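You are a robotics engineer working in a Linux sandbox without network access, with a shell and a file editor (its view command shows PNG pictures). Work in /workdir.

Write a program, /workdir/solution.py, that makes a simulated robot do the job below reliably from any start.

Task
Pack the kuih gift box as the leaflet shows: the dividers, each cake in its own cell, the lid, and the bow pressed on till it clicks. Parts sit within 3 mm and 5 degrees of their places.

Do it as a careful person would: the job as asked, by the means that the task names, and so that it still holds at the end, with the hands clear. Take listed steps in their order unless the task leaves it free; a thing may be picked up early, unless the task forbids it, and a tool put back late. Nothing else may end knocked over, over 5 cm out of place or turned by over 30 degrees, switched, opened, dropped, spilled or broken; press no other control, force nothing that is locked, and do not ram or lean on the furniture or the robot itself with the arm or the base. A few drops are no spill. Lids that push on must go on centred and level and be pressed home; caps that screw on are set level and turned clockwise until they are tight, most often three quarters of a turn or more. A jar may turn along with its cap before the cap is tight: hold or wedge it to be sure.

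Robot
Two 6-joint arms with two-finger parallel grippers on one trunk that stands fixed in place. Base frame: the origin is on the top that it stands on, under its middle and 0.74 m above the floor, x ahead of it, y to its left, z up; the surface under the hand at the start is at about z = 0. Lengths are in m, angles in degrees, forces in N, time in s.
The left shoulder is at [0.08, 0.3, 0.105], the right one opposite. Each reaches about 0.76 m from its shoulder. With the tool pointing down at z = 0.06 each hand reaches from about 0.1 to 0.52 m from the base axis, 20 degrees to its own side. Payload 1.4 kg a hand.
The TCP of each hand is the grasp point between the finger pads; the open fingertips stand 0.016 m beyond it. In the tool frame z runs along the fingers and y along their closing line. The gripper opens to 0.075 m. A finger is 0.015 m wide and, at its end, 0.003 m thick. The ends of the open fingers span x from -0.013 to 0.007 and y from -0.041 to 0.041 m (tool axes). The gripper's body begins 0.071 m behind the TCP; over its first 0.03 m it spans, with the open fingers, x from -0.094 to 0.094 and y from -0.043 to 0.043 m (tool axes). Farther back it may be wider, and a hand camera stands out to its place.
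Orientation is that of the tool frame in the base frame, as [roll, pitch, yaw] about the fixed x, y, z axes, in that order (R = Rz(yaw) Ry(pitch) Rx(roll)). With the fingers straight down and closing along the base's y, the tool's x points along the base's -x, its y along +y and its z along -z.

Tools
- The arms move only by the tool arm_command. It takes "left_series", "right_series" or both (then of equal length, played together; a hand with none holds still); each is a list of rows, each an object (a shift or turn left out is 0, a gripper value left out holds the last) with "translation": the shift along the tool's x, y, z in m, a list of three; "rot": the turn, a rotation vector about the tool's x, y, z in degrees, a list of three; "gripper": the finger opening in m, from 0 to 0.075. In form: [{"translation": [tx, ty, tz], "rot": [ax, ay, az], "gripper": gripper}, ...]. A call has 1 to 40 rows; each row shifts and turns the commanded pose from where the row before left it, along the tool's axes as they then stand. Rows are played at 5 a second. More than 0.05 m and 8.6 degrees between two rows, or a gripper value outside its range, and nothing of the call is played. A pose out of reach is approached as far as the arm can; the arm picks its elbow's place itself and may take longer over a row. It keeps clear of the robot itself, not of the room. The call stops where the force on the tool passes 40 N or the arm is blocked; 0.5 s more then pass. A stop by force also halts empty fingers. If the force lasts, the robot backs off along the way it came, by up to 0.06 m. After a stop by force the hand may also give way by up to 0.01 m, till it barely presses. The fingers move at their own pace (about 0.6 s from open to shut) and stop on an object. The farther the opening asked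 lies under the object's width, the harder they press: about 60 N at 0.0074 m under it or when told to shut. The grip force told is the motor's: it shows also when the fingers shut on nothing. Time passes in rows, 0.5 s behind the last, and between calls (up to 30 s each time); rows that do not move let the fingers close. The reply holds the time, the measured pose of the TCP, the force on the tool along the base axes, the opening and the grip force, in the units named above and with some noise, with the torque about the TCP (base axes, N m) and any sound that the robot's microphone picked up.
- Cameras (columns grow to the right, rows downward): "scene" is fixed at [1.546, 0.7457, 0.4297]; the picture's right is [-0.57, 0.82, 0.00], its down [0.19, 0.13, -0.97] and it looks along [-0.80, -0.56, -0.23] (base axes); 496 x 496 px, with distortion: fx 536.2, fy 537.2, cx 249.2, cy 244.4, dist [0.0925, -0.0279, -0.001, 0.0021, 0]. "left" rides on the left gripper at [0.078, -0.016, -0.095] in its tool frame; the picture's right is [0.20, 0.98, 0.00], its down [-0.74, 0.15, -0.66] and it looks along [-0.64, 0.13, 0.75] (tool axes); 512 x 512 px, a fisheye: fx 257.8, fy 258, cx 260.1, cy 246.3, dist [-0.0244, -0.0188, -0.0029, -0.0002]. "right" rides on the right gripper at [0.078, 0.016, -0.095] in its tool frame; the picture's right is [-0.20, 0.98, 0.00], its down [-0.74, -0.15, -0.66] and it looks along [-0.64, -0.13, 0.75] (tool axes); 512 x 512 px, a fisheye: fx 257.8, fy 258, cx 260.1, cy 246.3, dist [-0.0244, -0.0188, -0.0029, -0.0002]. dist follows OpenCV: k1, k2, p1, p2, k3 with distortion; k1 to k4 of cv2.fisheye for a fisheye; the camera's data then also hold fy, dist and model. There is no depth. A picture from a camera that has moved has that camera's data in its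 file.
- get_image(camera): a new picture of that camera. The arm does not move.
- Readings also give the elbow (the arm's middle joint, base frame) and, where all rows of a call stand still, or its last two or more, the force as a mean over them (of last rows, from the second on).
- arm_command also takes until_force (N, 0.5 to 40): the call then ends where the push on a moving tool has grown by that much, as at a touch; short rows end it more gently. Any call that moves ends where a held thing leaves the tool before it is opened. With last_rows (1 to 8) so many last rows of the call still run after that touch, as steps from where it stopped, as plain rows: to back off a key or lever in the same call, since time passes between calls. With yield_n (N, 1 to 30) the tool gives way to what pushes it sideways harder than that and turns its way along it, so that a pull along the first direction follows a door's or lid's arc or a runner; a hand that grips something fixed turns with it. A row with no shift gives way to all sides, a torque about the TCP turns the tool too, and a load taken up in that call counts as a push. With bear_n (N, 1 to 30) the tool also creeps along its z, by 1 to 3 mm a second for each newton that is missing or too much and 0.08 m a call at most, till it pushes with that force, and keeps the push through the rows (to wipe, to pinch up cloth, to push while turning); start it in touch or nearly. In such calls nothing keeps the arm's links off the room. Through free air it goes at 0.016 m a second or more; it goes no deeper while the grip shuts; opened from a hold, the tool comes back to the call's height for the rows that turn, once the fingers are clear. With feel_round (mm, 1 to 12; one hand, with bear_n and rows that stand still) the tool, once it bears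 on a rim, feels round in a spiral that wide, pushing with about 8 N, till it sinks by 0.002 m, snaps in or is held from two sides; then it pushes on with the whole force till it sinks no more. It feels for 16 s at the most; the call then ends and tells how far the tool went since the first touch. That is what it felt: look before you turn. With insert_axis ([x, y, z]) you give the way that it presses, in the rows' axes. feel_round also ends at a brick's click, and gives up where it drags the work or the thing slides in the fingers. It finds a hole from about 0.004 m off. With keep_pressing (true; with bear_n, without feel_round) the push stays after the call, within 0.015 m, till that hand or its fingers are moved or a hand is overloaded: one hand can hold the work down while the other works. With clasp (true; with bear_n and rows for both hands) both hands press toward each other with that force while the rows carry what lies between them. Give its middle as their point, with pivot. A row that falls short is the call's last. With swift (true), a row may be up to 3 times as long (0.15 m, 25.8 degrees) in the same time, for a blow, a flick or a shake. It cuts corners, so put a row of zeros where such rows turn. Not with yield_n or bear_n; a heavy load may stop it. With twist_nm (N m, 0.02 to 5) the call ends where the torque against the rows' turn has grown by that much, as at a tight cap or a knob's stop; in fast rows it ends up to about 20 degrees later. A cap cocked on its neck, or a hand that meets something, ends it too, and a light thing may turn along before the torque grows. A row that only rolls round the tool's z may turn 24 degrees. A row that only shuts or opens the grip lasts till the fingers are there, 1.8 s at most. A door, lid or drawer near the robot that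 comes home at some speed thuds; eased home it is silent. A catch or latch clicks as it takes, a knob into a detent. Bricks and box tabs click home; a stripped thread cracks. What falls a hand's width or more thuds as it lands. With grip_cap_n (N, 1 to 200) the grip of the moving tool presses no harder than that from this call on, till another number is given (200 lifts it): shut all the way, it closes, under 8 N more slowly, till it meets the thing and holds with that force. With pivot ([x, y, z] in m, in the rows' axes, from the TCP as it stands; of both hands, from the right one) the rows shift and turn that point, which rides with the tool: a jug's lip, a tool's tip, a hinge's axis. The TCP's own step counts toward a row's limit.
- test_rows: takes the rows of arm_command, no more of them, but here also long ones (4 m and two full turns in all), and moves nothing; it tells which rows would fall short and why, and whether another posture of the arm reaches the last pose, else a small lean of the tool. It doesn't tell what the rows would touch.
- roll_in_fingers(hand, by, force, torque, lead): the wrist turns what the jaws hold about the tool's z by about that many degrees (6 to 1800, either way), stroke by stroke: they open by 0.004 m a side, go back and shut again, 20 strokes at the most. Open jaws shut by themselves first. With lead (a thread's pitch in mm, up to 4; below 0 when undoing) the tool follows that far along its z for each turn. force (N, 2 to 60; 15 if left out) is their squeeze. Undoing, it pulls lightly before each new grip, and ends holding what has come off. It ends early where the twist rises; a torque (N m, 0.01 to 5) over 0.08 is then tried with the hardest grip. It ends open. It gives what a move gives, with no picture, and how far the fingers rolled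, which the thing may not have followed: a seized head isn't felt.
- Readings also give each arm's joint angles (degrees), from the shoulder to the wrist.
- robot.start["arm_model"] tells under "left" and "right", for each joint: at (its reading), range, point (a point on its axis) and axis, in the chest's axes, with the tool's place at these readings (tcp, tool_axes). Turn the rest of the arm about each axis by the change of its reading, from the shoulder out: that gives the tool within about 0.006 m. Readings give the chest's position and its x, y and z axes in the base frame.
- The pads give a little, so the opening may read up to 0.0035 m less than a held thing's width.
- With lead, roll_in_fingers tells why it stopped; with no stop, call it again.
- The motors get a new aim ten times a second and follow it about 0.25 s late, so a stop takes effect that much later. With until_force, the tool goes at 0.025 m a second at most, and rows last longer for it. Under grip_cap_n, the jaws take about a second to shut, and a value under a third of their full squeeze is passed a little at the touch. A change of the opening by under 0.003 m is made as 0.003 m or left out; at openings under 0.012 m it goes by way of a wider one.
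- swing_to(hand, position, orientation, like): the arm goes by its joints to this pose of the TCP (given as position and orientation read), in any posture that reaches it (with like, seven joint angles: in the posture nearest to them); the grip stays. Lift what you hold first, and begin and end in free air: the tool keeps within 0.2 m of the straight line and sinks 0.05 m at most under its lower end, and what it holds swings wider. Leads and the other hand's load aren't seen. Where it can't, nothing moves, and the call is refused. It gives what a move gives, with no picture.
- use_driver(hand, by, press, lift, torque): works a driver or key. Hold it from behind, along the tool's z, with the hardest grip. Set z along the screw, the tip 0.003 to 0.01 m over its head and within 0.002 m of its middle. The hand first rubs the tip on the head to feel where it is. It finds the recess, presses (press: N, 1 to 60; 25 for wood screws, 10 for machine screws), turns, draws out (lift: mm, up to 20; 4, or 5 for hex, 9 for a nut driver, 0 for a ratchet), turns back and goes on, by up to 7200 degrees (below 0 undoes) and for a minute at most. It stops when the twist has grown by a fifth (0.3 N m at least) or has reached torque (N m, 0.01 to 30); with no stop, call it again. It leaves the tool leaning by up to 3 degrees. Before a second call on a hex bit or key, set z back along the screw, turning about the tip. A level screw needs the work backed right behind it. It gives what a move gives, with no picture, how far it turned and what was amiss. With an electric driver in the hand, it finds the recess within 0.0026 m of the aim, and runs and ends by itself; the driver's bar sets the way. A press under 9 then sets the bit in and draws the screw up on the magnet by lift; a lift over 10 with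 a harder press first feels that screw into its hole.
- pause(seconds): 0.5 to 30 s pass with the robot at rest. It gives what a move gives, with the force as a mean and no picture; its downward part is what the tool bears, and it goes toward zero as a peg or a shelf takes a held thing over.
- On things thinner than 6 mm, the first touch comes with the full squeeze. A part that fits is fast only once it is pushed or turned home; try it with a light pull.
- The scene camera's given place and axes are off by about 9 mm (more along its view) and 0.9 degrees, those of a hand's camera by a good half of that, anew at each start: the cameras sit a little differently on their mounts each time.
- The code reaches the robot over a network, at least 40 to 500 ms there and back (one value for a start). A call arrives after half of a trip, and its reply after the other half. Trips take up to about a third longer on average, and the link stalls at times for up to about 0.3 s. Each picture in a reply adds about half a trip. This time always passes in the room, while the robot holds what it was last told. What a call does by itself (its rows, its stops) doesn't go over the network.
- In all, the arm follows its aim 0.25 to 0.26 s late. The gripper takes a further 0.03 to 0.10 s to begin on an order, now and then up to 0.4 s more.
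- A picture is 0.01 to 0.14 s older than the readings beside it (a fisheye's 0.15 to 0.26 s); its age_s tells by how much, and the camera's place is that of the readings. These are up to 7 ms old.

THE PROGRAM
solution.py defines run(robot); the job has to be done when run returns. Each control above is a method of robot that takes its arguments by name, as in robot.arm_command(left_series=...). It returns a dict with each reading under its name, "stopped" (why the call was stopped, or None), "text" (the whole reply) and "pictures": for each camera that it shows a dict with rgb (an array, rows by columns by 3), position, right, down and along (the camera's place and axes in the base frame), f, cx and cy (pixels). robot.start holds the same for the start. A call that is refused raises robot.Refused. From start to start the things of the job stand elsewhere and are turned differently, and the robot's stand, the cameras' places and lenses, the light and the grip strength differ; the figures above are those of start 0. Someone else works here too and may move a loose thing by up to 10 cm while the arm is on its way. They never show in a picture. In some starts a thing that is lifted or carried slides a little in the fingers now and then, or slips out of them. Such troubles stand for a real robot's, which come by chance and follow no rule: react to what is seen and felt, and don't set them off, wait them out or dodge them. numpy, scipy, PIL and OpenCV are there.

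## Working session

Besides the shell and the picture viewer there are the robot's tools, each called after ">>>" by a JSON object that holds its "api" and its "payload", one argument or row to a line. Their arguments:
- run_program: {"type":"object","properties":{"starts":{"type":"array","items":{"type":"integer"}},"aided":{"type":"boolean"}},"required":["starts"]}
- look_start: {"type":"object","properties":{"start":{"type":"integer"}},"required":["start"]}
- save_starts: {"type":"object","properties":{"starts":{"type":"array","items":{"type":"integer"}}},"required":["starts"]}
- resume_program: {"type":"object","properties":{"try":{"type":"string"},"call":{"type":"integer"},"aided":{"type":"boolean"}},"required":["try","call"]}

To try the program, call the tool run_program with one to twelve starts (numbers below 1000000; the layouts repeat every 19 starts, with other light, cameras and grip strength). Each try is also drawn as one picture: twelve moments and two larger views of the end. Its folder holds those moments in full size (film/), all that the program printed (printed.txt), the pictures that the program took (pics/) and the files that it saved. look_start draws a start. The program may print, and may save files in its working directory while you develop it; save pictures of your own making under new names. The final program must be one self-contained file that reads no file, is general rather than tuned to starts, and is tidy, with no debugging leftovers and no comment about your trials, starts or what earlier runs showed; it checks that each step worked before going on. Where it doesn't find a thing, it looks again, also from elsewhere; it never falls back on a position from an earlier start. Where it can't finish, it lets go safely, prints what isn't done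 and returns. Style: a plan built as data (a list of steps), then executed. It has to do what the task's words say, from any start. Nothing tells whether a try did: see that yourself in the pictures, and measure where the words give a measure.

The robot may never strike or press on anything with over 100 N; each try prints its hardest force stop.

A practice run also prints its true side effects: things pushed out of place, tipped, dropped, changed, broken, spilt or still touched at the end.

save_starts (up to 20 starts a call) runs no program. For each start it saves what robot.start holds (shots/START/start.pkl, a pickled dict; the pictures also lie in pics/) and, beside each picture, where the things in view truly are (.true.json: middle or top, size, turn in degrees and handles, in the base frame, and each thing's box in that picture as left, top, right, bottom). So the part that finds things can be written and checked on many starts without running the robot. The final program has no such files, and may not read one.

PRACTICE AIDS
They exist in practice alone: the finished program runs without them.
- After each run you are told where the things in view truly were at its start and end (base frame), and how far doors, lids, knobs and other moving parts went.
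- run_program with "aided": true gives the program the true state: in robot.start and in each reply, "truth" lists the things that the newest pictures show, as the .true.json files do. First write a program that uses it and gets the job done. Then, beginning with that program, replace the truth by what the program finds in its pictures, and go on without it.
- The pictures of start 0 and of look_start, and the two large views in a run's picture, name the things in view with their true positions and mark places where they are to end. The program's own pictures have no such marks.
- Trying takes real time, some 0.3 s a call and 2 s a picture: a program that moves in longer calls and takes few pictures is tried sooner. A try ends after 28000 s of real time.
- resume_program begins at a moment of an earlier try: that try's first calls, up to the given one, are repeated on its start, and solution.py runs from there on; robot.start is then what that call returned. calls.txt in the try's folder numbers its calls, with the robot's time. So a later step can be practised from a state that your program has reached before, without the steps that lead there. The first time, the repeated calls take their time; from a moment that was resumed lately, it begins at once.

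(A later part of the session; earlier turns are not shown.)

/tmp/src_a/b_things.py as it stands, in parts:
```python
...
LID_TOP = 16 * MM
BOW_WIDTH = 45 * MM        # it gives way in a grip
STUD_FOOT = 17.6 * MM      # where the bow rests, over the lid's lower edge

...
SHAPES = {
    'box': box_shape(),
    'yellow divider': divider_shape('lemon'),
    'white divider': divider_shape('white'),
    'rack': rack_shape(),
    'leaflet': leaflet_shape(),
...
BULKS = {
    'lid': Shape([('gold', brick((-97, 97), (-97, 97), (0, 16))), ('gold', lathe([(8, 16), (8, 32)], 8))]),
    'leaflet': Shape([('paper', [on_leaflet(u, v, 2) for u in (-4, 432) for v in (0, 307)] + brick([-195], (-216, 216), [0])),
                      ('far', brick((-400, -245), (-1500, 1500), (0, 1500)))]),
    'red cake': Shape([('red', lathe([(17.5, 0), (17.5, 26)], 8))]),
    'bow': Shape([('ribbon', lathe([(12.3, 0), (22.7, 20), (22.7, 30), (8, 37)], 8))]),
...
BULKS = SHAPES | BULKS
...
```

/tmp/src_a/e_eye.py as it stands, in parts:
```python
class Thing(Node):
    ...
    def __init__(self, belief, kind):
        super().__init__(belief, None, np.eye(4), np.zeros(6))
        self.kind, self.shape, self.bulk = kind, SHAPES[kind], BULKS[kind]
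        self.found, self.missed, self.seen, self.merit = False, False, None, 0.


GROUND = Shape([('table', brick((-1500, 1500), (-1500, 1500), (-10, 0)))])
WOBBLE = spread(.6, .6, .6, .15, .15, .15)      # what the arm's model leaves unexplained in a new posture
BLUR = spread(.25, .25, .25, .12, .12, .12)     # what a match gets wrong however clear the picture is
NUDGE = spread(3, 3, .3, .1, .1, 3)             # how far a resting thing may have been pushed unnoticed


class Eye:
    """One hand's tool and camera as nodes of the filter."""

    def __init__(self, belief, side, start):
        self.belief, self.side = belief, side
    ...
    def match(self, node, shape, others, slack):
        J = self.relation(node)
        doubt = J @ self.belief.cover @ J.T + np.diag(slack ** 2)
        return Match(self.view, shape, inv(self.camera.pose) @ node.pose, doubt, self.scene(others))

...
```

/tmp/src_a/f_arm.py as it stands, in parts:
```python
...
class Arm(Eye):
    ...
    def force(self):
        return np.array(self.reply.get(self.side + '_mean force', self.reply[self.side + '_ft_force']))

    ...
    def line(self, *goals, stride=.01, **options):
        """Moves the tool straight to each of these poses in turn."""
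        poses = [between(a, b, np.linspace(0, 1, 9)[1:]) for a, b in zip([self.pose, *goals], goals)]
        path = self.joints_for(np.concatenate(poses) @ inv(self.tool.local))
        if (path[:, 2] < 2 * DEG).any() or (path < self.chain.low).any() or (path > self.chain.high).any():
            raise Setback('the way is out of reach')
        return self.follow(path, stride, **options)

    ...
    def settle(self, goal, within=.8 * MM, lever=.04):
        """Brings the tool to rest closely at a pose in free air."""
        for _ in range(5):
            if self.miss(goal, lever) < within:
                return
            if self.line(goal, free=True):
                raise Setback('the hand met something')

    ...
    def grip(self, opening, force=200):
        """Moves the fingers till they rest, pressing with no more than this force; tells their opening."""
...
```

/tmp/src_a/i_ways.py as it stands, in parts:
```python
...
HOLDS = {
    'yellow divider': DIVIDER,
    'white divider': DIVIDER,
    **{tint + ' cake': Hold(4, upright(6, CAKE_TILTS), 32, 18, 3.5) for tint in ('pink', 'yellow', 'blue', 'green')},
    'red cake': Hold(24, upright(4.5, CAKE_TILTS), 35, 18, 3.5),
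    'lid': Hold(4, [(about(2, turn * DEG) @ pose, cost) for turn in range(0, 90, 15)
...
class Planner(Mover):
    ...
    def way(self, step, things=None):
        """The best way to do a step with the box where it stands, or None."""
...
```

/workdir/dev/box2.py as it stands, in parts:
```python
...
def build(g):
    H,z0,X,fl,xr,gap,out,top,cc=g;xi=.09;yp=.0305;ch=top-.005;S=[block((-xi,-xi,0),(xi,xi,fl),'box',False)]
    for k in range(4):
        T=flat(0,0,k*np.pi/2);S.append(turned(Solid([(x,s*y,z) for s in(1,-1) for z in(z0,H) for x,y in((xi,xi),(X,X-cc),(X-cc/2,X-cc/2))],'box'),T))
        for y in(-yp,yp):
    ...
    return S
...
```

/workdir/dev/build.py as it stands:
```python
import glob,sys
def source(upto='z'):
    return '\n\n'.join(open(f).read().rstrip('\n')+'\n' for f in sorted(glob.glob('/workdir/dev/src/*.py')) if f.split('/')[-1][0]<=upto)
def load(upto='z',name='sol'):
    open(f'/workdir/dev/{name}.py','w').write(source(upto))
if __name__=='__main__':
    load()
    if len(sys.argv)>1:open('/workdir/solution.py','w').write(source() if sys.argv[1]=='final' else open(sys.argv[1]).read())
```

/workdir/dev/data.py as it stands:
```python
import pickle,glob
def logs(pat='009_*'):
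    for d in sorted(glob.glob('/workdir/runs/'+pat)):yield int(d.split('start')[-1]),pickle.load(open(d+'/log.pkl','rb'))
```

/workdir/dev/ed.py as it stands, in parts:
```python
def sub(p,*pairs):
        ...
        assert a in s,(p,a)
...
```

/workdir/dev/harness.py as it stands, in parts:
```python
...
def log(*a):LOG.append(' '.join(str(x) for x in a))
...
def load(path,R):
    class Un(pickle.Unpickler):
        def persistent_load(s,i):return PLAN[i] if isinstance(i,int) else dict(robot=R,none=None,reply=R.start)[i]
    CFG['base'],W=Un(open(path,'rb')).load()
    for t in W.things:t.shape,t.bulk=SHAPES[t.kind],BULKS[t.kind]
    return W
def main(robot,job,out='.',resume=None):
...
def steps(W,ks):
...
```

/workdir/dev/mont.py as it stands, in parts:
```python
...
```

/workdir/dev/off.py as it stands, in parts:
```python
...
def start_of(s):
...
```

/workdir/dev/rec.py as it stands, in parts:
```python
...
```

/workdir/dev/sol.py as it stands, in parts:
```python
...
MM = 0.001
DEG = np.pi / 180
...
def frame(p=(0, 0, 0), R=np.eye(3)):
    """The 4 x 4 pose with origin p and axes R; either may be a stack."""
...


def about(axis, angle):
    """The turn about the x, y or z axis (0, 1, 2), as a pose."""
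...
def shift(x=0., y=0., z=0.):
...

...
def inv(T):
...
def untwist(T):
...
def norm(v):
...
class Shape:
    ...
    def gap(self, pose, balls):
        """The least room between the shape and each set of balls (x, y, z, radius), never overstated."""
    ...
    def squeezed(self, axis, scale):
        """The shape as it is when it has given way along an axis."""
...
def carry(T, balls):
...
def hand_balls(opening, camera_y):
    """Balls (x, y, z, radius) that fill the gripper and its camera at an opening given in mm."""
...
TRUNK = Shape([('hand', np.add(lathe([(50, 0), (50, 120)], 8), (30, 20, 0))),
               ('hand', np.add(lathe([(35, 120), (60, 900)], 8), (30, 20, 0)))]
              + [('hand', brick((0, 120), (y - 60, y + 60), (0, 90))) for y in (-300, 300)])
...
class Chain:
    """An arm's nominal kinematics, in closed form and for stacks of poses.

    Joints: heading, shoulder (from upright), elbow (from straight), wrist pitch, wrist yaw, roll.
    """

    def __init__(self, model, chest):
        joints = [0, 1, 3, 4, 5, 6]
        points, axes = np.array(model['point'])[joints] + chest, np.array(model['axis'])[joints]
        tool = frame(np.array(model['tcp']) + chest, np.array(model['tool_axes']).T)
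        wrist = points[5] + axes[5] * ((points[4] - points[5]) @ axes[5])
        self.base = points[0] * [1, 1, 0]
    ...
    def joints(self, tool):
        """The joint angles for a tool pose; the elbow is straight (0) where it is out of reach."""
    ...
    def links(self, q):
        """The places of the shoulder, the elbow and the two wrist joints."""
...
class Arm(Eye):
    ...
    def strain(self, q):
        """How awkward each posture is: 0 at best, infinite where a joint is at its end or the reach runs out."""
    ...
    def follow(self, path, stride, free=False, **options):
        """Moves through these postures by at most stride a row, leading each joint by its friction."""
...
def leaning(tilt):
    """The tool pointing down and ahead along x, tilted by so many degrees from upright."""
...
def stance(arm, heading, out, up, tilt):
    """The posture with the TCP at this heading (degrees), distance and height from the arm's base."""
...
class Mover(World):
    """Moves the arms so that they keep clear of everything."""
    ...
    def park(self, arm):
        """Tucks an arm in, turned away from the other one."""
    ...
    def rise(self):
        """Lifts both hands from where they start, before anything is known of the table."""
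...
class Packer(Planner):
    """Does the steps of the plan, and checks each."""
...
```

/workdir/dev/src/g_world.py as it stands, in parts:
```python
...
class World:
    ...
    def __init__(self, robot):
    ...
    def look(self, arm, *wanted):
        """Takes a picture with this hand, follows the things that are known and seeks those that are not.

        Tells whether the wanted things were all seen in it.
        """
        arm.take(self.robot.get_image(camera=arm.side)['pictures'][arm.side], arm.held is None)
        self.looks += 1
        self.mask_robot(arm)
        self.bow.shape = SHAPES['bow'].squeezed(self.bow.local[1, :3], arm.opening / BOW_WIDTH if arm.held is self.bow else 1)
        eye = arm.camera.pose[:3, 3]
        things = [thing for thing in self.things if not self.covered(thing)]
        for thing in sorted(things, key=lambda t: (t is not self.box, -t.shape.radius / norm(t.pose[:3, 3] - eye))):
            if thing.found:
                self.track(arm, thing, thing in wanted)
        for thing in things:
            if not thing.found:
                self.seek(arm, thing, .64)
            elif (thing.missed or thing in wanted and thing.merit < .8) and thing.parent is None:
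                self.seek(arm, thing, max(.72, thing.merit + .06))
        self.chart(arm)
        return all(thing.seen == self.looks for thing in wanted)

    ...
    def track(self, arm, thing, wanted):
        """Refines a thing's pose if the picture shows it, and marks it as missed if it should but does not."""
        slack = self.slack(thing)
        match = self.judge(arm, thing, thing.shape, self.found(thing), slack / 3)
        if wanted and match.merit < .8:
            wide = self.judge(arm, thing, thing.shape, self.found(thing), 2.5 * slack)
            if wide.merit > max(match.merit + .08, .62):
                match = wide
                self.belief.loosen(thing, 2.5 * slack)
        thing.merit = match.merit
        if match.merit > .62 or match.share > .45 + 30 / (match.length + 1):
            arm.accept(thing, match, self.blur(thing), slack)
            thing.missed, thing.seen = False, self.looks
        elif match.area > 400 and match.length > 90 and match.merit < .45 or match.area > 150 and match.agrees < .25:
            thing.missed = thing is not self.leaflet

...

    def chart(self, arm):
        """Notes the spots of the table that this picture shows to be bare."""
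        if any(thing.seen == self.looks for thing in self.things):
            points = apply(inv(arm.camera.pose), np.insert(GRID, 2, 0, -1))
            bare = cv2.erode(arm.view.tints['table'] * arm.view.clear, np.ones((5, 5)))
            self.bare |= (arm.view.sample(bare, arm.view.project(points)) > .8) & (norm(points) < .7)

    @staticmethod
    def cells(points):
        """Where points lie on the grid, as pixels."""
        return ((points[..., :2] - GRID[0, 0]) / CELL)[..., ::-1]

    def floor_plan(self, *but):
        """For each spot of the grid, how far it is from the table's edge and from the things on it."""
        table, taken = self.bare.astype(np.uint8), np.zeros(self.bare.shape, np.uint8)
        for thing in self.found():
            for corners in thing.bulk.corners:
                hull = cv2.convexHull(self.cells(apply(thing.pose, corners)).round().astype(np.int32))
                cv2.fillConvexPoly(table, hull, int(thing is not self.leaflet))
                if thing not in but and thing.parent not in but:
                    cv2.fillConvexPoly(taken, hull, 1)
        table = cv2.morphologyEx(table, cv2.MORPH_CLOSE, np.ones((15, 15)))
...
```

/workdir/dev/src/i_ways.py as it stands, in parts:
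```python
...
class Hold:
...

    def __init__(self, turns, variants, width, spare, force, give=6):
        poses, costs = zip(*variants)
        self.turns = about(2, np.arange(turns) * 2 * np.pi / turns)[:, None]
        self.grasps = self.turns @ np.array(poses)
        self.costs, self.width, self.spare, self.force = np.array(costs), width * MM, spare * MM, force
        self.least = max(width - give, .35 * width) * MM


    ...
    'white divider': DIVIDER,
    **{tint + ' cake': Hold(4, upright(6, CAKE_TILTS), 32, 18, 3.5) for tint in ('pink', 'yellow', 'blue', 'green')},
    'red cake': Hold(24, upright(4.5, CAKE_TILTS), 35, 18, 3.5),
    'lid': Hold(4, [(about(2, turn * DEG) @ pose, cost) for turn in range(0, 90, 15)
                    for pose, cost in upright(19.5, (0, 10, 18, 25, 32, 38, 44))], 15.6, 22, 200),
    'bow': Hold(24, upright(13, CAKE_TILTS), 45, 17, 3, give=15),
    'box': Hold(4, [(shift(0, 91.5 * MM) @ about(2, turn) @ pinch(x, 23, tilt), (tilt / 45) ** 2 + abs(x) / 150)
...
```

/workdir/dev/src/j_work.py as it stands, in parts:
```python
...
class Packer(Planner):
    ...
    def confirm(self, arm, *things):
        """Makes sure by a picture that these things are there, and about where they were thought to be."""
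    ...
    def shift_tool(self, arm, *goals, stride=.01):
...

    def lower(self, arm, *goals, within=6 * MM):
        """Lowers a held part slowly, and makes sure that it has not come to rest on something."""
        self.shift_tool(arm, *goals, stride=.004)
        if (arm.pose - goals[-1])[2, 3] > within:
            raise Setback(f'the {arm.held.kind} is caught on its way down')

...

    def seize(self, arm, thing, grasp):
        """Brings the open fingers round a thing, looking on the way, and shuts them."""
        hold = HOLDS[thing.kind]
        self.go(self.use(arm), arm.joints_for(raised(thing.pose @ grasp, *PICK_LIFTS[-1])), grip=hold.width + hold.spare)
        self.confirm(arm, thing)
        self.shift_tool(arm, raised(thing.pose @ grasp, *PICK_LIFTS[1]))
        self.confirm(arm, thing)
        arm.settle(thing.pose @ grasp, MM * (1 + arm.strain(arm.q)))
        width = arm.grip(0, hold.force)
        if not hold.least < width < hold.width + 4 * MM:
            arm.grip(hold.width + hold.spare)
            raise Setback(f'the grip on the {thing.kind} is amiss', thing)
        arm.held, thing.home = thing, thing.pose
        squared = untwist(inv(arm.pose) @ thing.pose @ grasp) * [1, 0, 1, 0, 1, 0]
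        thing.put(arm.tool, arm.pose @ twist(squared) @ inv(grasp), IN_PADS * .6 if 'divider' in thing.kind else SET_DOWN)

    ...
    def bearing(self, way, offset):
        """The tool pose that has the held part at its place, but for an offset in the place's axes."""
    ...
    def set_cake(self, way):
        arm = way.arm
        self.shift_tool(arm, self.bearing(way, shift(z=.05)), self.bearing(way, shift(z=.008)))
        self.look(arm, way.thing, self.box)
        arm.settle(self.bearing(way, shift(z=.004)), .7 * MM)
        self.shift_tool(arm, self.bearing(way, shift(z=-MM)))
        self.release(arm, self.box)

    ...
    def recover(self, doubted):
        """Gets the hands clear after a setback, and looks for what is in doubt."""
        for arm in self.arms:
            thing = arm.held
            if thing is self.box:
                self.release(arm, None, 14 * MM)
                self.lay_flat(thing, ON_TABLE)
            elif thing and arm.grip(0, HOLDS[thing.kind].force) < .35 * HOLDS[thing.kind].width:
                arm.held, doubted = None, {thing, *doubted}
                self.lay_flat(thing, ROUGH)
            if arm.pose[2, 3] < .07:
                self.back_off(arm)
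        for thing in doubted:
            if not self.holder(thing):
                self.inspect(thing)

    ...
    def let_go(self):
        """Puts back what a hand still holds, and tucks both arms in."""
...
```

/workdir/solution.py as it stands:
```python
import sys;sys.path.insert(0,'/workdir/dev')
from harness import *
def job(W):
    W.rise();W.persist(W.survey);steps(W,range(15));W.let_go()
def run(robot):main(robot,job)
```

```bash
cd /workdir/runs/021_start2; python3 ../../dev/mont.py L043.jpg L044.jpg L045.jpg L046.jpg -c 2 -s 1.5 -k 270 380 770 800; python3 - <<'E'
import pickle
s,L=pickle.load(open('rec.pkl','rb'))
for n in (133,134):print(L[n][1],'\n',[l for l in L[n][2]['text'].split('\n') if not l.startswith(('left','chest'))])
E
```

```text
{'right_series': [{'translation': [0.0, 0.0, 0.0], 'rot': [0.0, 0.0, 0.0], 'gripper': 0.0}, {'translation': [0.0, 0.0, 0.0], 'rot': [0.0, 0.0, 0.0]}], 'grip_cap_n': 3.5} 
 ['time: 224.7', 'right_position: [0.5495, -0.4178, 0.0256]', 'right_orientation: [-178.7, 20.4, -171.9]', 'right_ft_force: [11.0, -3.1, 3.2]', 'right_mean force: [-0.81, -0.2, 0.25]', 'right_torque: [0.07, 0.02, 0.03]', 'right_width: 0.0262', 'right_grip_force: 6.5', 'right_joint angles: [-13.8, 46.2, 0.0, 62.5, 51.8, 83.8, -20.6]', 'right_elbow: [0.2641, -0.3499, 0.2879]', "right joints allow a turn about the tool's z of: [140.0, -100.0]"]
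{'right_series': [{'translation': [0.0, 0.0, 0.0], 'rot': [0.0, 0.0, 0.0], 'gripper': 0.0}, {'translation': [0.0, 0.0, 0.0], 'rot': [0.0, 0.0, 0.0]}], 'grip_cap_n': 3.5} 
 ['time: 225.7', 'right_position: [0.549, -0.4181, 0.0251]', 'right_orientation: [-178.7, 20.3, -171.9]', 'right_ft_force: [2.3, -0.5, 1.5]', 'right_mean force: [2.28, -0.91, 1.46]', 'right_torque: [0.01, 0.04, 0.0]', 'right_width: 0.0264', 'right_grip_force: 6.3', 'right_joint angles: [-13.9, 46.2, 0.0, 62.5, 51.9, 83.8, -20.6]', 'right_elbow: [0.2641, -0.3499, 0.2879]', "right joints allow a turn about the tool's z of: [140.0, -100.0]"]
```

View /workdir/dev/v.png

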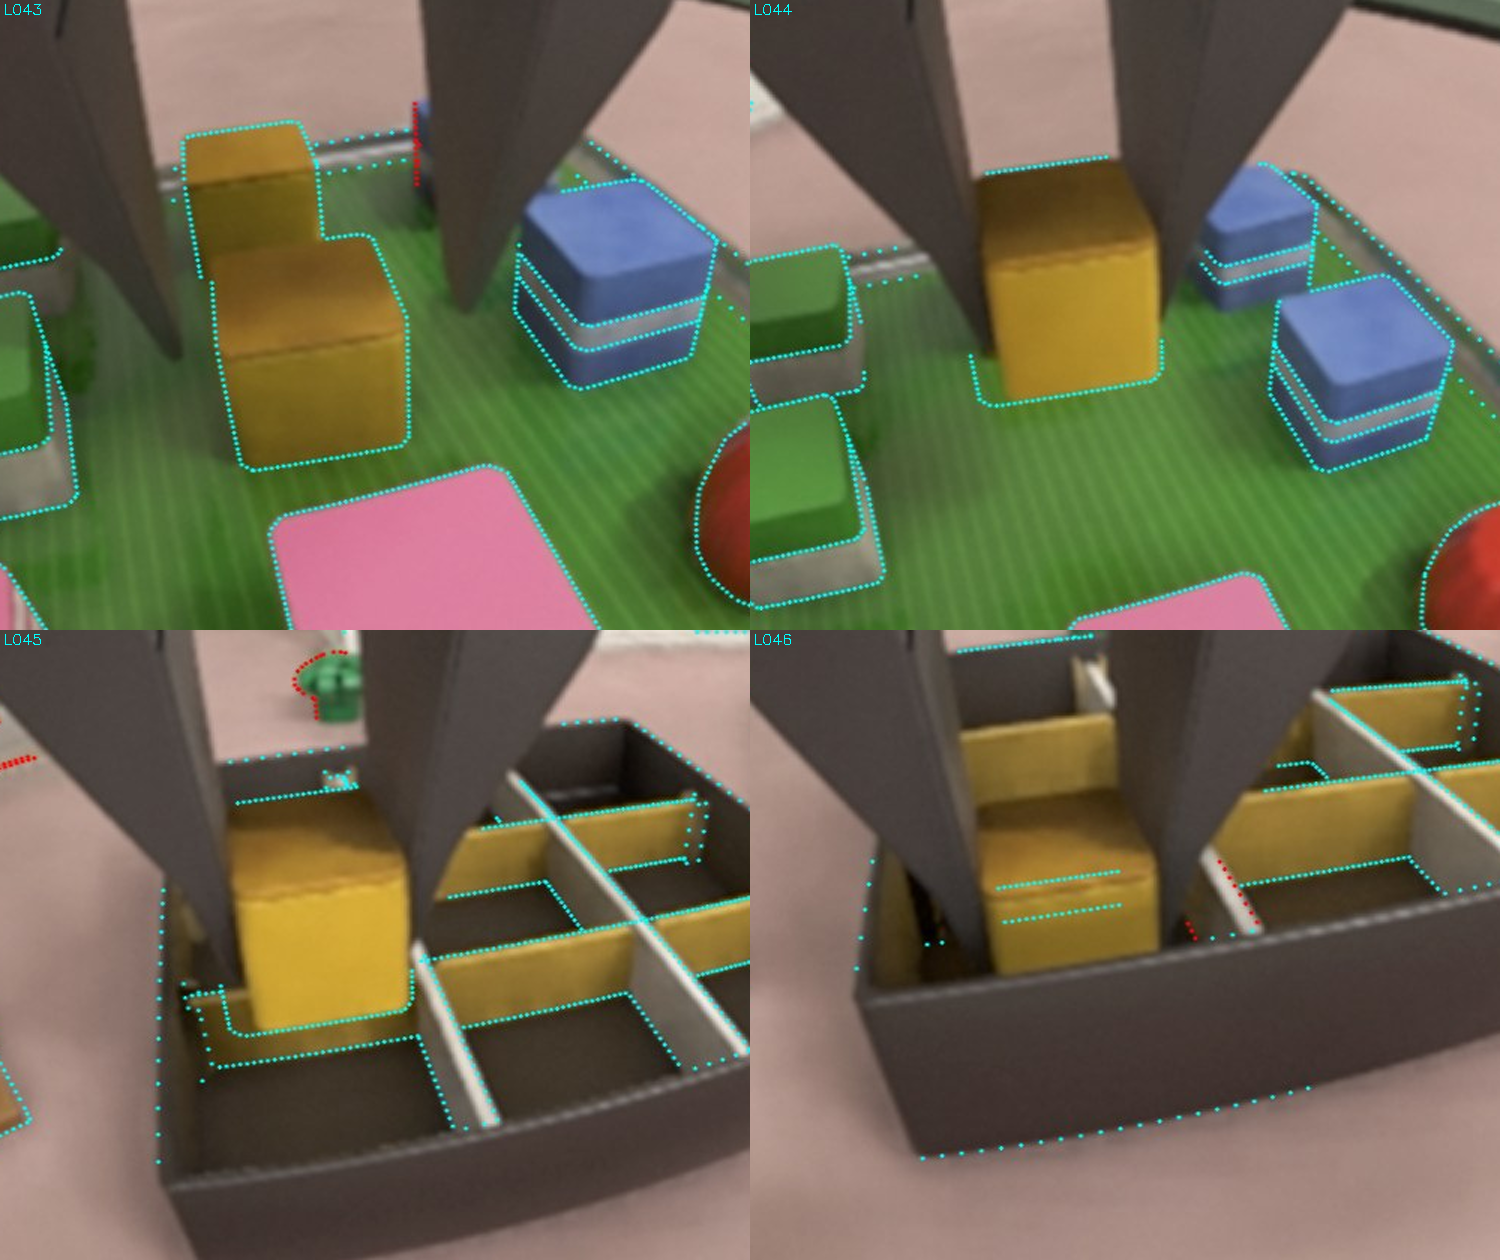

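```bash
cd /workdir/dev; python3 - <<'E'
from ed import sub
sub('src/g_world.py',"""        self.bow.shape = SHAPES['bow'].squeezed(self.bow.local[1, :3], arm.opening / BOW_WIDTH if arm.held is self.bow else 1)
""","""        if arm.held:
            arm.held.squeeze(arm.opening)
""","if wide.merit > max(match.merit + .08, .62):","if wide.merit > max(match.merit + .1, .72) and wide.length > .6 * match.length:")
sub('src/b_things.py',"BOW_WIDTH = 45 * MM        # it gives way in a grip\n","")
sub('src/e_eye.py',"""        self.found, self.missed, self.seen, self.merit = False, False, None, 0.
""","""        self.found, self.missed, self.seen, self.merit = False, False, None, 0.
        self.family = kind.split()[-1]

    def put(self, parent, pose, sigma):
        super().put(parent, pose, sigma)
        self.shape = SHAPES[self.kind]

    def squeeze(self, opening):
        \"\"\"A cake or the bow gives way between the pads.\"\"\"
        if self.family in ('cake', 'bow'):
            shape = SHAPES[self.kind]
            self.shape = shape.squeezed(self.local[1, :3], np.clip(opening / 2 / shape.high[1], .5, 1))
""")
sub('src/i_ways.py',"def __init__(self, turns, variants, width, spare, force, give=6):","def __init__(self, turns, variants, width, spare, force, shut=0):",
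"        self.least = max(width - give, .35 * width) * MM\n","        self.shut = shut * MM\n",
"45, 17, 3, give=15)","45, 17, 3, 36)","32, 18, 3.5)","32, 18, 3, 28)","35, 18, 3.5)","35, 18, 3, 30.5)")
sub('src/j_work.py',"""        width = arm.grip(0, hold.force)
        if not hold.least < width < hold.width + 4 * MM:
""","""        if not self.grips(arm, hold):
""",
"""    def seize(self""","""    @staticmethod
    def grips(arm, hold):
        \"\"\"Shuts the fingers; tells whether they have a thing of the right width between them.\"\"\"
        width = arm.grip(hold.shut, hold.force)
        return .35 * hold.width < width < hold.width + 4 * MM and arm.squeeze > .8

    def seize(self""",
"elif thing and arm.grip(0, HOLDS[thing.kind].force) < .35 * HOLDS[thing.kind].width:","elif thing and not self.grips(arm, HOLDS[thing.kind]):",
"""        self.shift_tool(arm, self.bearing(way, shift(z=.05)), self.bearing(way, shift(z=.008)))
        self.look(arm, way.thing, self.box)
        arm.settle(self.bearing(way, shift(z=.004)), .7 * MM)
""","""        self.shift_tool(arm, self.bearing(way, shift(z=.04)))
        self.confirm(arm, way.thing, self.box)
        self.lower(arm, self.bearing(way, shift(z=.038)), self.bearing(way, shift(z=.005)), stride=.008)
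        arm.settle(self.bearing(way, shift(z=.003)), .7 * MM)
""",
"def lower(self, arm, *goals, within=6 * MM):","def lower(self, arm, *goals, within=6 * MM, stride=.004):",
"        self.shift_tool(arm, *goals, stride=.004)\n        if (arm.pose","        self.shift_tool(arm, *goals, stride=stride)\n        if (arm.pose")
sub('src/f_arm.py',"            if self.line(goal, free=True):","            if self.line(goal, free=True) or (self.pose - goal)[2, 3] > 5 * MM and self.force[2] > 10:")
sub('harness.py',"    for t in W.things:t.shape,t.bulk=SHAPES[t.kind],BULKS[t.kind]","    for t in W.things:t.shape,t.bulk,t.family=SHAPES[t.kind],BULKS[t.kind],t.kind.split()[-1]")
E
cat > xr.py <<'E'
import sys;sys.path.insert(0,'/workdir/dev')
from harness import *
def job(W):
    steps(W,range(K0,K1));W.let_go()
def run(robot):main(robot,job,resume='RUN/ck_K0.pkl')
E
cat > res.sh <<'E'
#!/bin/bash
# res.sh RUN k0 [k1]: builds a solution that resumes at step k0
cd /workdir/dev; sed "s/RUN/$1/; s/K0/$2/g; s/K1/${3:-15}/" xr.py > /tmp/xr.py; python3 build.py /tmp/xr.py; grep "CK $2 " ../runs/$1/log.txt
E
chmod +x res.sh; ./res.sh 021_start2 4
```

```text
CK 4 128
```

>>> {"api": "resume_program", "payload": {
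  "try": "021_start2",
  "call": 128
}}

```text
start 2: the program ran to its end; ended at 293 s after 57 calls; force stops 0; side effects: kuih piece0 is still touched; picture: runs/022_start2/film.png
truly, at the start (base frame, m): gift box middle [0.315, -0.266, 0.019], turned -40.0 degrees; yellow divider middle [0.115, -0.179, 0.017], turned -11.0 degrees; yellow divider middle [0.121, -0.148, 0.017], turned -11.0 degrees; white divider middle [0.127, -0.117, 0.017], turned -11.0 degrees; white divider middle [0.133, -0.085, 0.017], turned -11.0 degrees; yellow tapioca cake middle [0.552, -0.418, 0.018], turned -82.0 degrees; pink layer cake middle [0.473, -0.369, 0.018], turned -75.0 degrees; blue rice cake middle [0.567, -0.482, 0.018], turned -79.0 degrees; green rice cake middle [0.537, -0.354, 0.018], turned -72.0 degrees; red bean cake middle [0.503, -0.497, 0.017], turned -76.0 degrees; green rice cake middle [0.601, -0.339, 0.018], turned -80.0 degrees; blue rice cake middle [0.632, -0.467, 0.018], turned -73.0 degrees; pink layer cake middle [0.488, -0.433, 0.018], turned -77.0 degrees; yellow tapioca cake middle [0.617, -0.403, 0.018], turned -81.0 degrees; clear lid middle [0.317, 0.087, 0.016], turned 71.0 degrees; ribbon bow middle [0.456, -0.083, 0.018], turned 63.0 degrees
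truly, at the end (base frame, m): gift box middle [0.316, -0.265, 0.019], turned -40.0 degrees; yellow divider middle [0.336, -0.242, 0.017], turned -40.0 degrees; yellow divider middle [0.297, -0.289, 0.017], turned -40.0 degrees; white divider middle [0.292, -0.246, 0.017], turned 50.0 degrees; white divider middle [0.34, -0.285, 0.017], turned -130.0 degrees; yellow tapioca cake middle [0.222, -0.274, 0.069], turned -55.0 degrees; pink layer cake middle [0.473, -0.369, 0.018], turned -75.0 degrees; blue rice cake middle [0.567, -0.482, 0.018], turned -79.0 degrees; green rice cake middle [0.537, -0.354, 0.018], turned -72.0 degrees; red bean cake middle [0.503, -0.497, 0.017], turned -76.0 degrees; green rice cake middle [0.601, -0.339, 0.018], turned -80.0 degrees; blue rice cake middle [0.632, -0.467, 0.018], turned -73.0 degrees; pink layer cake middle [0.488, -0.433, 0.018], turned -77.0 degrees; yellow tapioca cake middle [0.617, -0.403, 0.018], turned -81.0 degrees; clear lid middle [0.317, 0.087, 0.016], turned 71.0 degrees; ribbon bow middle [0.456, -0.083, 0.018], turned 63.0 degrees
Setback: the hand was stopped
Setback: the yellow cake is caught on its way down
Setback: the yellow cake is caught on its way down
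Setback: the yellow cake is caught on its way down
Setback: the yellow cake is caught on its way down
Setback: the yellow cake is caught on its way down
Setback: the yellow cake is caught on its way down
Setback('too many setbacks')
sol.Setback: too many setbacks

real 105s cpu 17s looks 58 calls 185
```

```bash
cd /workdir/runs/022_start2;  cut -c1-330 log.txt | head -44
```

```text
CK 4 128
STAND 9 None 0s
WAY yellow cake right 1.7 tilt 20 at [ 3.9 -0.  21.5]
  129 t217 r 10 p [ 543.9 -418.9   81.1] lag [ 2.3 -0.6 -3.1] F [-2.   0.7 -0.4] w49.9 g0.0   miss [-1.3 -0.1  1. ] 0.1
look 42 right yc:98/176/2858/104  
  131 t220 r 7 p [ 553.1 -420.1   40.7] lag [-0.4  1.5 -3.8] F [-5.3  1.6 -0.8] w49.9 g0.1   miss [ 0.5 -0.4  0.3] 0.2
look 43 right yc:98/206/4275/104  
  133 t222 r 4 p [ 553.6 -419.2   25.7] lag [ 0.1  1.7 -3.5] F [ 1.  -0.8  1.3] w49.9 g0.1   miss [-0.2 -1.   0.1] 0.2
  134 t224 r 2 p [ 553.5 -419.    24.5] lag [ 0.1  1.2 -2.3] F [-0.8 -0.2  0.4] w31.5 g2.7  
  135 t225 r 2 p [ 553.5 -419.    24.4] lag [ 0.1  1.2 -2.2] F [ 2.4 -0.9  1.5] w31.5 g2.9  
  136 t227 r 7 p [ 551.9 -418.6   71.1] lag [0.9 0.5 0.8] F [-3.1  0.8 -1.4] w31.5 g3.1   miss [-1.3  0.3 -3.2] 0.3
look 44 right yc:100/136/3824/104  inhand [   2.1   -0.1   20.8 -177.1    0.1   31.8]
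  138 t229 l 4 p [256.3 335.7 327. ] lag [-0.1  1.8 -0.8] F [-0.5 -0.6 -3.3] w15.0 g0.0   miss [ 1.9 -0.4 -0.1] 0.3
  139 t234 r 20 p [ 231.9 -278.6   76.7] lag [-1.3  1.6 -0.1] F [ 1.5 -1.1  0.5] w31.5 g2.9   miss [ 1.7 -0.5  0.6] 0.5
look 45 right yc:78/140/3892/105 box:74/485/13020/126  inhand [   2.4   -0.1   20.7 -177.2   -0.    31.6]
  141 t236 r 2 p [ 230.4 -277.8   64.1] lag [0.1 1.4 0.7] F [-3.8  1.8 -1.2] w31.5 g2.3   miss [-0.1 -0.4 -2.1] 0.6
look 46 right yc:87/138/3846/105 box:73/490/15174/127  inhand [  2.4  -0.1  20.7 177.2   0.1 -31.7]
  143 t239 r 8 p [ 229.9 -277.1   30.1] lag [ 0.3 -1.5 -0.3] F [-0.5 -1.   1.2] w31.5 g2.9   miss [-0.7  1.3 -1.1] 0.4
  144 t240 r 3 p [ 230.8 -276.8   28.9] lag [ 0.2 -0.8  0.7] F [2.  0.1 1.7] w31.5 g3.6   miss [ 0.5  0.6 -0.2] 0.2
  145 t242 r 3 p [ 229.9 -278.1   28.1] lag [-0.4 -0.9  1.3] F [ 0.3  0.9 -1. ] w31.5 g2.4   miss [-0.5 -0.2 -1. ] 0.2
  146 t243 r 3 p [ 229.7 -278.1   28.3] lag [ 1.  -0.5  2.2] F [-0.6 -1.2 -1.9] w31.5 g2.1   miss [-0.8  0.3 -0.8] 0.3
  147 t244 r 3 p [ 230.1 -277.6   29.1] lag [0.6 0.4 1.4] F [ 1.4 -0.3 -0.3] w31.5 g2.6   miss [-0.2 -0.2  0.1] 0.3
  148 t246 r 1 p [ 230.9 -277.5   25.6] lag [-0.7 -0.3 -1.9] F [-1.6 -0.4  1.1] w27.8 g3.4 stopped in row 1 (right hand): the held thing left the tool; the commanded pose is now the measured one stopped in row 1 (right hand): the held thing left the tool; the commanded pose is now the measured one miss [0.5 0.4 0.5] 0.2
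SETBACK the hand was stopped
  149 t247 r 2 p [ 231.  -277.5   25.7] lag [-0.1  0.  -0.1] F [ 0.1  0.  -0.7] w27.8 g3.2  
  150 t249 r 8 p [ 230.6 -277.6   75.5] lag [0.3 0.1 1.7] F [-0.3  0.2 -0.4] w27.8 g3.4   miss [-0.4 -0.  -0.3] 0.4
WAY yellow cake right 1.1 tilt 20 at [ 5.  -0.1 20.2]
  151 t250 r 17 p [ 221.8 -278.1   75.3] lag [8.7 7.  0.7] F [ 0.5 -0.5 -0.4] w27.8 g3.3   miss [-9.  -7.3 -1. ] 75.1
look 47 right yc:86/128/3366/104 box:53/445/10425/131  inhand [  2.2  -0.1  20.7 177.1   0.1 -31.8]
  153 t253 r 11 p [ 221.6 -277.5   74.9] lag [ 8.1  7.4 -8.8] F [ 0.3 -0.9 -0.5] w27.8 g3.9   miss [-8.4 -7.6  8.5] 75.0
look 48 right yc:85/126/3364/104 box:57/465/10347/131  inhand [  2.2  -0.2  20.7 177.1   0.  -31.9]
  155 t256 r 36 p [ 221.7 -277.7   74.9] lag [  8.    7.4 -44.9] F [-0.3 -0.9 -0.2] w27.8 g3.6   miss [-8.1 -7.6 43.5] 75.0
SETBACK the yellow cake is caught on its way down
  156 t257 r 2 p [ 221.7 -277.7   74.9] lag [  8.    7.4 -44.9] F [ 0.4 -0.6 -0.2] w27.8 g3.4  
WAY yellow cake right 1.1 tilt 20 at [ 5.2 -0.2 20.2]
  157 t258 r 7 p [ 221.7 -277.7   74.9] lag [8.5 7.4 0.7] F [ 0.2 -0.1 -0.7] w27.8 g3.4   miss [-8.8 -7.7 -1. ] 75.0
look 49 right yc:85/124/3363/104 box:61/440/10344/131  inhand [  2.1  -0.2  20.8 177.1   0.  -32. ]
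  159 t260 r 11 p [ 221.7 -277.7   74.9] lag [ 8.1  7.4 -8.8] F [ 0.8 -1.3  0. ] w27.8 g3.2   miss [-8.4 -7.7  8.5] 75.0
look 50 right yc:86/128/3361/104 box:55/450/10382/131  inhand [  2.1  -0.2  20.8 177.1  -0.  -32. ]
  161 t263 r 36 p [ 221.8 -277.7   74.8] lag [  7.9   7.5 -44.8] F [ 0.1 -0.7 -0.5] w27.8 g2.7   miss [-8.  -7.7 43.5] 75.0
SETBACK the yellow cake is caught on its way down
  162 t264 r 2 p [ 221.8 -277.7   74.8] lag [  7.9   7.5 -44.8] F [ 0.3 -0.4 -0.8] w27.8 g3.4  
WAY yellow cake right 1.1 tilt 21 at [ 5.3 -0.2 20.2]
  163 t265 r 7 p [ 221.8 -278.    74.8] lag [8.5 7.5 0.7] F [ 1.1 -1.  -0.2] w27.8 g3.8   miss [-8.7 -7.8 -1. ] 75.0
```

```bash
cd /workdir/runs/022_start2; python3 - <<'E'
import pickle,numpy as np
s,L=pickle.load(open('rec.pkl','rb'))
for n in (150-129,151-129):print(len(L[n][1]['right_series']),[np.round(r['rot'],1).tolist() for r in L[n][1]['right_series'][:4]],'\n',[l for l in L[n][2]['text'].split('\n') if not l.startswith(('left','chest'))],[k for k in L[n][2] if not k.startswith(('left','chest','right_'))])
print(pickle.load(open('/workdir/shots/2/start.pkl','rb'))['arm_model']['right'])
E
```

```text
8 [[0.2, -0.2, -0.1], [0.0, -0.0, -0.0], [0.0, -0.0, -0.0], [0.0, -0.0, -0.0]] 
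 ['time: 248.9', 'right_position: [0.2273, -0.2776, 0.0762]', 'right_orientation: [-179.7, 20.0, -130.2]', 'right_ft_force: [-0.3, 0.2, -0.4]', 'right_torque: [-0.03, 0.01, -0.03]', 'right_width: 0.0278', 'right_grip_force: 3.4', 'right_joint angles: [4.1, -30.4, 0.0, 137.3, 58.6, 76.0, -43.9]', 'right_elbow: [-0.053, -0.3079, 0.3331]', "right joints allow a turn about the tool's z of: [30.0, -70.0]"] ['stopped', 'text', 'time', "right joints allow a turn about the tool's z of", 'pictures']
17 [[0.4, 0.7, 2.2], [1.0, 1.2, 4.4], [1.6, 1.6, 6.7], [1.8, 1.4, 6.7]] 
 ['time: 250.4', 'right_position: [0.2185, -0.2773, 0.076]', 'right_orientation: [179.2, 16.8, -145.7]', 'right_ft_force: [0.5, -0.5, -0.4]', 'right_torque: [0.04, -0.03, 0.01]', 'right_width: 0.0278', 'right_grip_force: 3.3', 'right_joint angles: [6.4, -30.6, 0.0, 137.2, 58.8, 81.5, -26.9]', 'right_elbow: [-0.0539, -0.313, 0.3321]', "right hand out of reach, approached as far as the arm can: row 4 (row 4: the arm would meet the robot's body; short by 0.002 m and 5.0 degrees)", "right joints allow a turn about the tool's z of: [0.0, -100.0]"] ['stopped', 'text', 'time', 'right hand out of reach, approached as far as the arm can', "right joints allow a turn about the tool's z of", 'pictures']
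{'at': [-62.21, 21.31, 0.0, 80.73, 76.95, 90.4, -62.0], 'range': [[-148.0, 173.0], [-88.0, 118.0], [0.0, 0.0], [2.0, 175.0], [-88.0, 88.0], [2.0, 178.0], [-118.0, 118.0]], 'point': [[0.06, -0.3, -0.0409], [0.0693, -0.3177, 0.0], [0.0693, -0.3177, 0.0], [0.1141, -0.4026, 0.246], [0.2317, -0.6256, 0.2535], [0.2507, -0.6617, 0.1803], [0.2323, -0.6274, 0.1443]], 'axis': [[0.0, 0.0, 1.0], [0.8846, 0.4663, 0.0], [0.0, 0.0, 0.0], [0.8846, 0.4663, 0.0], [0.8846, 0.4663, 0.0], [-0.4662, 0.8845, -0.0176], [0.0021, -0.0188, -0.9998]], 'slides': [False, False, False, False, False, False, False], 'tcp': [0.1886, -0.6297, 0.0132], 'tool_axes': [[-1.0, 0.0036, -0.0022], [0.0036, 0.9998, -0.0188], [0.0021, -0.0188, -0.9998]]}
```

```bash
cd /workdir/dev; cat > x4.py <<'E'
import sys;sys.path.insert(0,'/workdir/dev')
from harness import *
def run(robot):
    W=Packer(robot);a=W.arms[1];b=W.arms[0];rng=np.random.default_rng(0);out=[]
    W.rise();W.park(b)
    a.follow([stance(a,20,.3,.15,10)],.04,free=True)
    while len(out)<420:
        h,r,z,t,roll=rng.uniform([-40,.1,.02,-10,-110],[115,.3,.25,45,110])
        T=frame(a.chain.base)@about(2,h*DEG)@shift(r,0,z)@about(2,roll*DEG*rng.choice([.2,1]))@leaning(t)
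        q=a.chain.joints(T)
        if not np.isfinite(a.strain(q)):continue
        balls=a.balls(q,.05);hand=balls[:-8];sh=a.chain.links(q)[0]
        g=min((norm(hand[:,:3]-sh)-hand[:,3]).min()-.045,TRUNK.gap(np.eye(4),np.delete(balls,[-8,-7],-2)))
        if not -.01<g<.06:continue
        st=untwist(inv(a.aim)@T)
        try:r=robot.test_rows(right_series=[dict(translation=st[:3].tolist(),rot=(st[3:]/DEG).tolist(),gripper=.05)])['text']
        except robot.Refused as e:r='REF '+str(e)
        out.append((q,T,r))
    pickle.dump(out,open('self.pkl','wb'))
E
python3 build.py x4.py
```

```text
(no output)
```

>>> {"api": "run_program", "payload": {
  "starts": [2]
}}

```text
start 2: the program crashed; ended at 2 s after 1 calls; force stops 0; side effects: none; picture: runs/023_start2/film.png
truly, at the start (base frame, m): gift box middle [0.315, -0.266, 0.019], turned -40.0 degrees; yellow divider middle [0.115, -0.179, 0.017], turned -11.0 degrees; yellow divider middle [0.121, -0.148, 0.017], turned -11.0 degrees; white divider middle [0.127, -0.117, 0.017], turned -11.0 degrees; white divider middle [0.133, -0.085, 0.017], turned -11.0 degrees; yellow tapioca cake middle [0.552, -0.418, 0.018], turned -82.0 degrees; pink layer cake middle [0.473, -0.369, 0.018], turned -75.0 degrees; blue rice cake middle [0.567, -0.482, 0.018], turned -79.0 degrees; green rice cake middle [0.537, -0.354, 0.018], turned -72.0 degrees; red bean cake middle [0.503, -0.497, 0.017], turned -76.0 degrees; green rice cake middle [0.601, -0.339, 0.018], turned -80.0 degrees; blue rice cake middle [0.632, -0.467, 0.018], turned -73.0 degrees; pink layer cake middle [0.488, -0.433, 0.018], turned -77.0 degrees; yellow tapioca cake middle [0.617, -0.403, 0.018], turned -81.0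 degrees; clear lid middle [0.317, 0.087, 0.016], turned 71.0 degrees; ribbon bow middle [0.456, -0.083, 0.018], turned 63.0 degrees
truly, at the end (base frame, m): gift box middle [0.315, -0.266, 0.019], turned -40.0 degrees; yellow divider middle [0.115, -0.179, 0.017], turned -11.0 degrees; yellow divider middle [0.121, -0.148, 0.017], turned -11.0 degrees; white divider middle [0.127, -0.117, 0.017], turned -11.0 degrees; white divider middle [0.133, -0.085, 0.017], turned -11.0 degrees; yellow tapioca cake middle [0.552, -0.418, 0.018], turned -82.0 degrees; pink layer cake middle [0.473, -0.369, 0.018], turned -75.0 degrees; blue rice cake middle [0.567, -0.482, 0.018], turned -79.0 degrees; green rice cake middle [0.537, -0.354, 0.018], turned -72.0 degrees; red bean cake middle [0.503, -0.497, 0.017], turned -76.0 degrees; green rice cake middle [0.601, -0.339, 0.018], turned -80.0 degrees; blue rice cake middle [0.632, -0.467, 0.018], turned -73.0 degrees; pink layer cake middle [0.488, -0.433, 0.018], turned -77.0 degrees; yellow tapioca cake middle [0.617, -0.403, 0.018], turned -81.0 degrees; clear lid middle [0.317, 0.087, 0.016], turned 71.0 degrees; ribbon bow middle [0.456, -0.083, 0.018], turned 63.0 degrees
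Traceback (most recent call last):
  File "solution.py", line 5, in run
    W.rise();W.park(b)
    ~~~~~~^^
  File "/workdir/dev/sol.py", line 1315, in rise
    arm.follow([stance(arm, arm.q[0] / DEG, *place) for place in ((.33, .2, 15), (.22, .32, 45))], .04)
    ~~~~~~~~~~^^^^^^^^^^^^^^^^^^^^^^^^^^^^^^^^^^^^^^^^^^^^^^^^^^^^^^^^^^^^^^^^^^^^^^^^^^^^^^^^^^^^^^^^^
  File "/workdir/dev/harness.py", line 15, in new
    def new(s,*a,**k):return f(old,s,*a,**k)
                             ~^^^^^^^^^^^^^^
  File "/workdir/dev/harness.py", line 38, in _
    r=f(a,path,stride,**kw);g=a.chain.tool(np.array(path[-1]));e=a.chain.tool(a.q)
  File "/workdir/dev/sol.py", line 981, in follow
    stopped = self.send(self.chain.tool(rows), **options)
  File "/workdir/dev/harness.py", line 15, in new
    def new(s,*a,**k):return f(old,s,*a,**k)
                             ~^^^^^^^^^^^^^^
  File "/workdir/dev/harness.py", line 35, in _
    log(' ',calls(a.robot),'t%.0f'%a.reply['time'],a.side[0],len(poses),'p',a.pose[:3,3]*1e3,'lag',(poses[-1]-e)[:3,3]*1e3,'F',a.force,'w%.1f g%.1f'%(a.opening*1e3,a.reply[a.side+'_grip_force']),r or '',' '.join(ex)[:200])
            ~~~~~^^^^^^^^^
  File "/workdir/dev/harness.py", line 11, in calls
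    def calls(R):return CFG['base']+(len(R.log) if isinstance(R,Recorder) else R.n)
                        ~~~~~~~~~~~^^~~~~~~~~~~~~~~~~~~~~~~~~~~~~~~~~~~~~~~~~~~~~~~
TypeError: unsupported operand type(s) for +: 'int' and 'function'
```

```bash
cd /workdir/dev; sed -i 's/W=Packer(robot);/W=Packer(Recorder(robot));/' x4.py; python3 build.py x4.py
```

```text
(no output)
```

>>> {"api": "run_program", "payload": {
  "starts": [2],
  "aided": true
}}

```text
start 2: the program ran to its end; ended at 76 s after 424 calls; force stops 0; side effects: none; picture: runs/024_start2/film.png
truly, at the start (base frame, m): gift box middle [0.315, -0.266, 0.019], turned -40.0 degrees; yellow divider middle [0.115, -0.179, 0.017], turned -11.0 degrees; yellow divider middle [0.121, -0.148, 0.017], turned -11.0 degrees; white divider middle [0.127, -0.117, 0.017], turned -11.0 degrees; white divider middle [0.133, -0.085, 0.017], turned -11.0 degrees; yellow tapioca cake middle [0.552, -0.418, 0.018], turned -82.0 degrees; pink layer cake middle [0.473, -0.369, 0.018], turned -75.0 degrees; blue rice cake middle [0.567, -0.482, 0.018], turned -79.0 degrees; green rice cake middle [0.537, -0.354, 0.018], turned -72.0 degrees; red bean cake middle [0.503, -0.497, 0.017], turned -76.0 degrees; green rice cake middle [0.601, -0.339, 0.018], turned -80.0 degrees; blue rice cake middle [0.632, -0.467, 0.018], turned -73.0 degrees; pink layer cake middle [0.488, -0.433, 0.018], turned -77.0 degrees; yellow tapioca cake middle [0.617, -0.403, 0.018], turned -81.0 degrees; clear lid middle [0.317, 0.087, 0.016], turned 71.0 degrees; ribbon bow middle [0.456, -0.083, 0.018], turned 63.0 degrees
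truly, at the end (base frame, m): gift box middle [0.315, -0.266, 0.019], turned -40.0 degrees; yellow divider middle [0.115, -0.179, 0.017], turned -11.0 degrees; yellow divider middle [0.121, -0.148, 0.017], turned -11.0 degrees; white divider middle [0.127, -0.117, 0.017], turned -11.0 degrees; white divider middle [0.133, -0.085, 0.017], turned -11.0 degrees; yellow tapioca cake middle [0.552, -0.418, 0.018], turned -82.0 degrees; pink layer cake middle [0.473, -0.369, 0.018], turned -75.0 degrees; blue rice cake middle [0.567, -0.482, 0.018], turned -79.0 degrees; green rice cake middle [0.537, -0.354, 0.018], turned -72.0 degrees; red bean cake middle [0.503, -0.497, 0.017], turned -76.0 degrees; green rice cake middle [0.601, -0.339, 0.018], turned -80.0 degrees; blue rice cake middle [0.632, -0.467, 0.018], turned -73.0 degrees; pink layer cake middle [0.488, -0.433, 0.018], turned -77.0 degrees; yellow tapioca cake middle [0.617, -0.403, 0.018], turned -81.0 degrees; clear lid middle [0.317, 0.087, 0.016], turned 71.0 degrees; ribbon bow middle [0.456, -0.083, 0.018], turned 63.0 degrees
```

```bash
cd /workdir/dev; cat > t.py <<'E'
from off import *
import re,collections
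D=pickle.load(open('../runs/024_start2/self.pkl','rb'))
print(collections.Counter(re.sub(r'[-0-9.]+','#',r)[:230] for q,T,r in D).most_common(8))
class Fake:start=start_of(2)
W=Mover(Fake());a=W.arms[1]
rows=[]
for q,T,r in D:
    balls=carry(T,hand_balls(50,a.camera_y));L=a.chain.links(q);hand=balls
    cam=balls[-4:];rest=balls[:-4]
    def seg(b,p0,p1):
        t=np.clip(((b[:,:3]-p0)@(p1-p0))/((p1-p0)@(p1-p0)),0,1);return (norm(b[:,:3]-p0-t[:,None]*(p1-p0))-b[:,3]).min()
    up=seg(balls,L[0],L[1]);sh=(norm(balls[:,:3]-L[0])-balls[:,3]).min();bs=seg(balls,a.chain.base,a.chain.base+[0,0,.07])
    pole=seg(np.r_[balls,a.balls(q)[-6:]],np.array([.03,.02,0]),np.array([.03,.02,.9]))
    bad='body' in r or 'itself' in r
    rows.append((bad,'short' in r,up,sh,bs,pole,*(q/DEG)))
R=np.array(rows,float);R[:,2:6]*=1e3
print(R[:,0].sum(),R[:,1].sum())
for k,n in zip(range(2,6),('upper','shoulder','base','pole')):print(n,'ok low',np.sort(R[R[:,0]==0,k])[:10].round())
B=R[R[:,0]==1];print(B[np.argsort(-np.minimum(B[:,2:5].min(1),B[:,5]))][:25,2:].round())
E
python3 t.py
```

```text
[('every row is in reach', 366), ("right hand would fall short: row # (row #: the arm would meet the robot's body; short by # m and # degrees; no clear posture reaches the last pose from here; it does with the tool turned by [#, #, #] degrees about the base axes)", 45), ("right hand would fall short: row # (row #: the arm would meet the robot's body; short by # m and # degrees; no clear posture reaches the last pose from here)", 6), ("right hand would fall short: row # (row #: the arm would meet the robot's body; short by # m and # degrees; another posture of the arm reaches the last pose)", 2), ('right hand would fall short: row # (row #: joint # at its end (# is at the shoulder); short by # m and #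 degrees; another posture of the arm reaches the last pose)', 1)]
53.0 54.0
upper ok low [36. 39. 43. 44. 45. 48. 51. 51. 52. 52.]
shoulder ok low [43. 46. 52. 53. 53. 55. 56. 57. 57. 57.]
base ok low [75. 79. 82. 82. 86. 88. 89. 90. 90. 90.]
pole ok low [29. 31. 33. 33. 36. 36. 36. 38. 40. 45.]
[[ 98.  98. 101.  97.  74. -36. 145.  30.   9.  10.]
 [ 82.  82. 105. 103. 112. -19. 129.  70.   0. -47.]
 [ 79.  79. 110. 106.  92. -23. 128.  78. -24. -98.]
 [114. 136. 174.  74. 117.  -8. 100.  83.  -3. -26.]
 [126. 126. 137.  71. 114. -29. 139.  33.  22.  27.]
 [120. 139. 175.  68. 118.  -4. 102.  82.  -0. -32.]
 [ 64.  64.  93. 129.  77. -28. 129.  81.  -3.  71.]
 [127. 130. 167.  64. 105. -25. 106.  72. -21. -35.]
 [ 64.  64.  95. 115. 111. -34. 133.  75.  32.  79.]
 [ 63.  63.  88. 198. -37. -34. 132.  50.   1.   1.]
 [170. 170. 199.  62. 119. -20. 111.  63.  28.  44.]
 [120. 154. 194.  62. 115. -12.  92.  85.  -3. -13.]
 [160. 167. 196.  61. 107. -11. 100.  91. -14. -89.]
 [ 60.  60.  83. 193.  45. -36. 133.  51.   3.   5.]
 [ 59.  59.  83. 142. 126. -24. 131.  76.   5. -57.]
 [ 58.  58.  87. 231. -19. -36. 129.  79.  10.  53.]
 [ 58.  58.  78. 255.  -3. -33. 134.  50. -13. -23.]
 [ 58.  58.  89. 150. 110. -37. 122.  90. -13. -70.]
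 [183. 188. 223.  58. 118. -20.  98.  74.  26.  40.]
 [ 55.  55.  77. 255.  25. -19. 130.  54.  -1.  -2.]
 [ 55.  55.  73. 187.  39. -38. 137.  48. -13. -18.]
 [ 54.  54.  63. 236. -16. -34. 139.  48. -13. -24.]
 [ 52.  52.  79.  94. 108. -30. 130.  61.   5.  13.]
 [ 52.  52.  59. 237. -15. -40. 142.  47. -15. -23.]
 [188. 238. 272.  50. 115.  -7.  72. 100.  15.  45.]]
```

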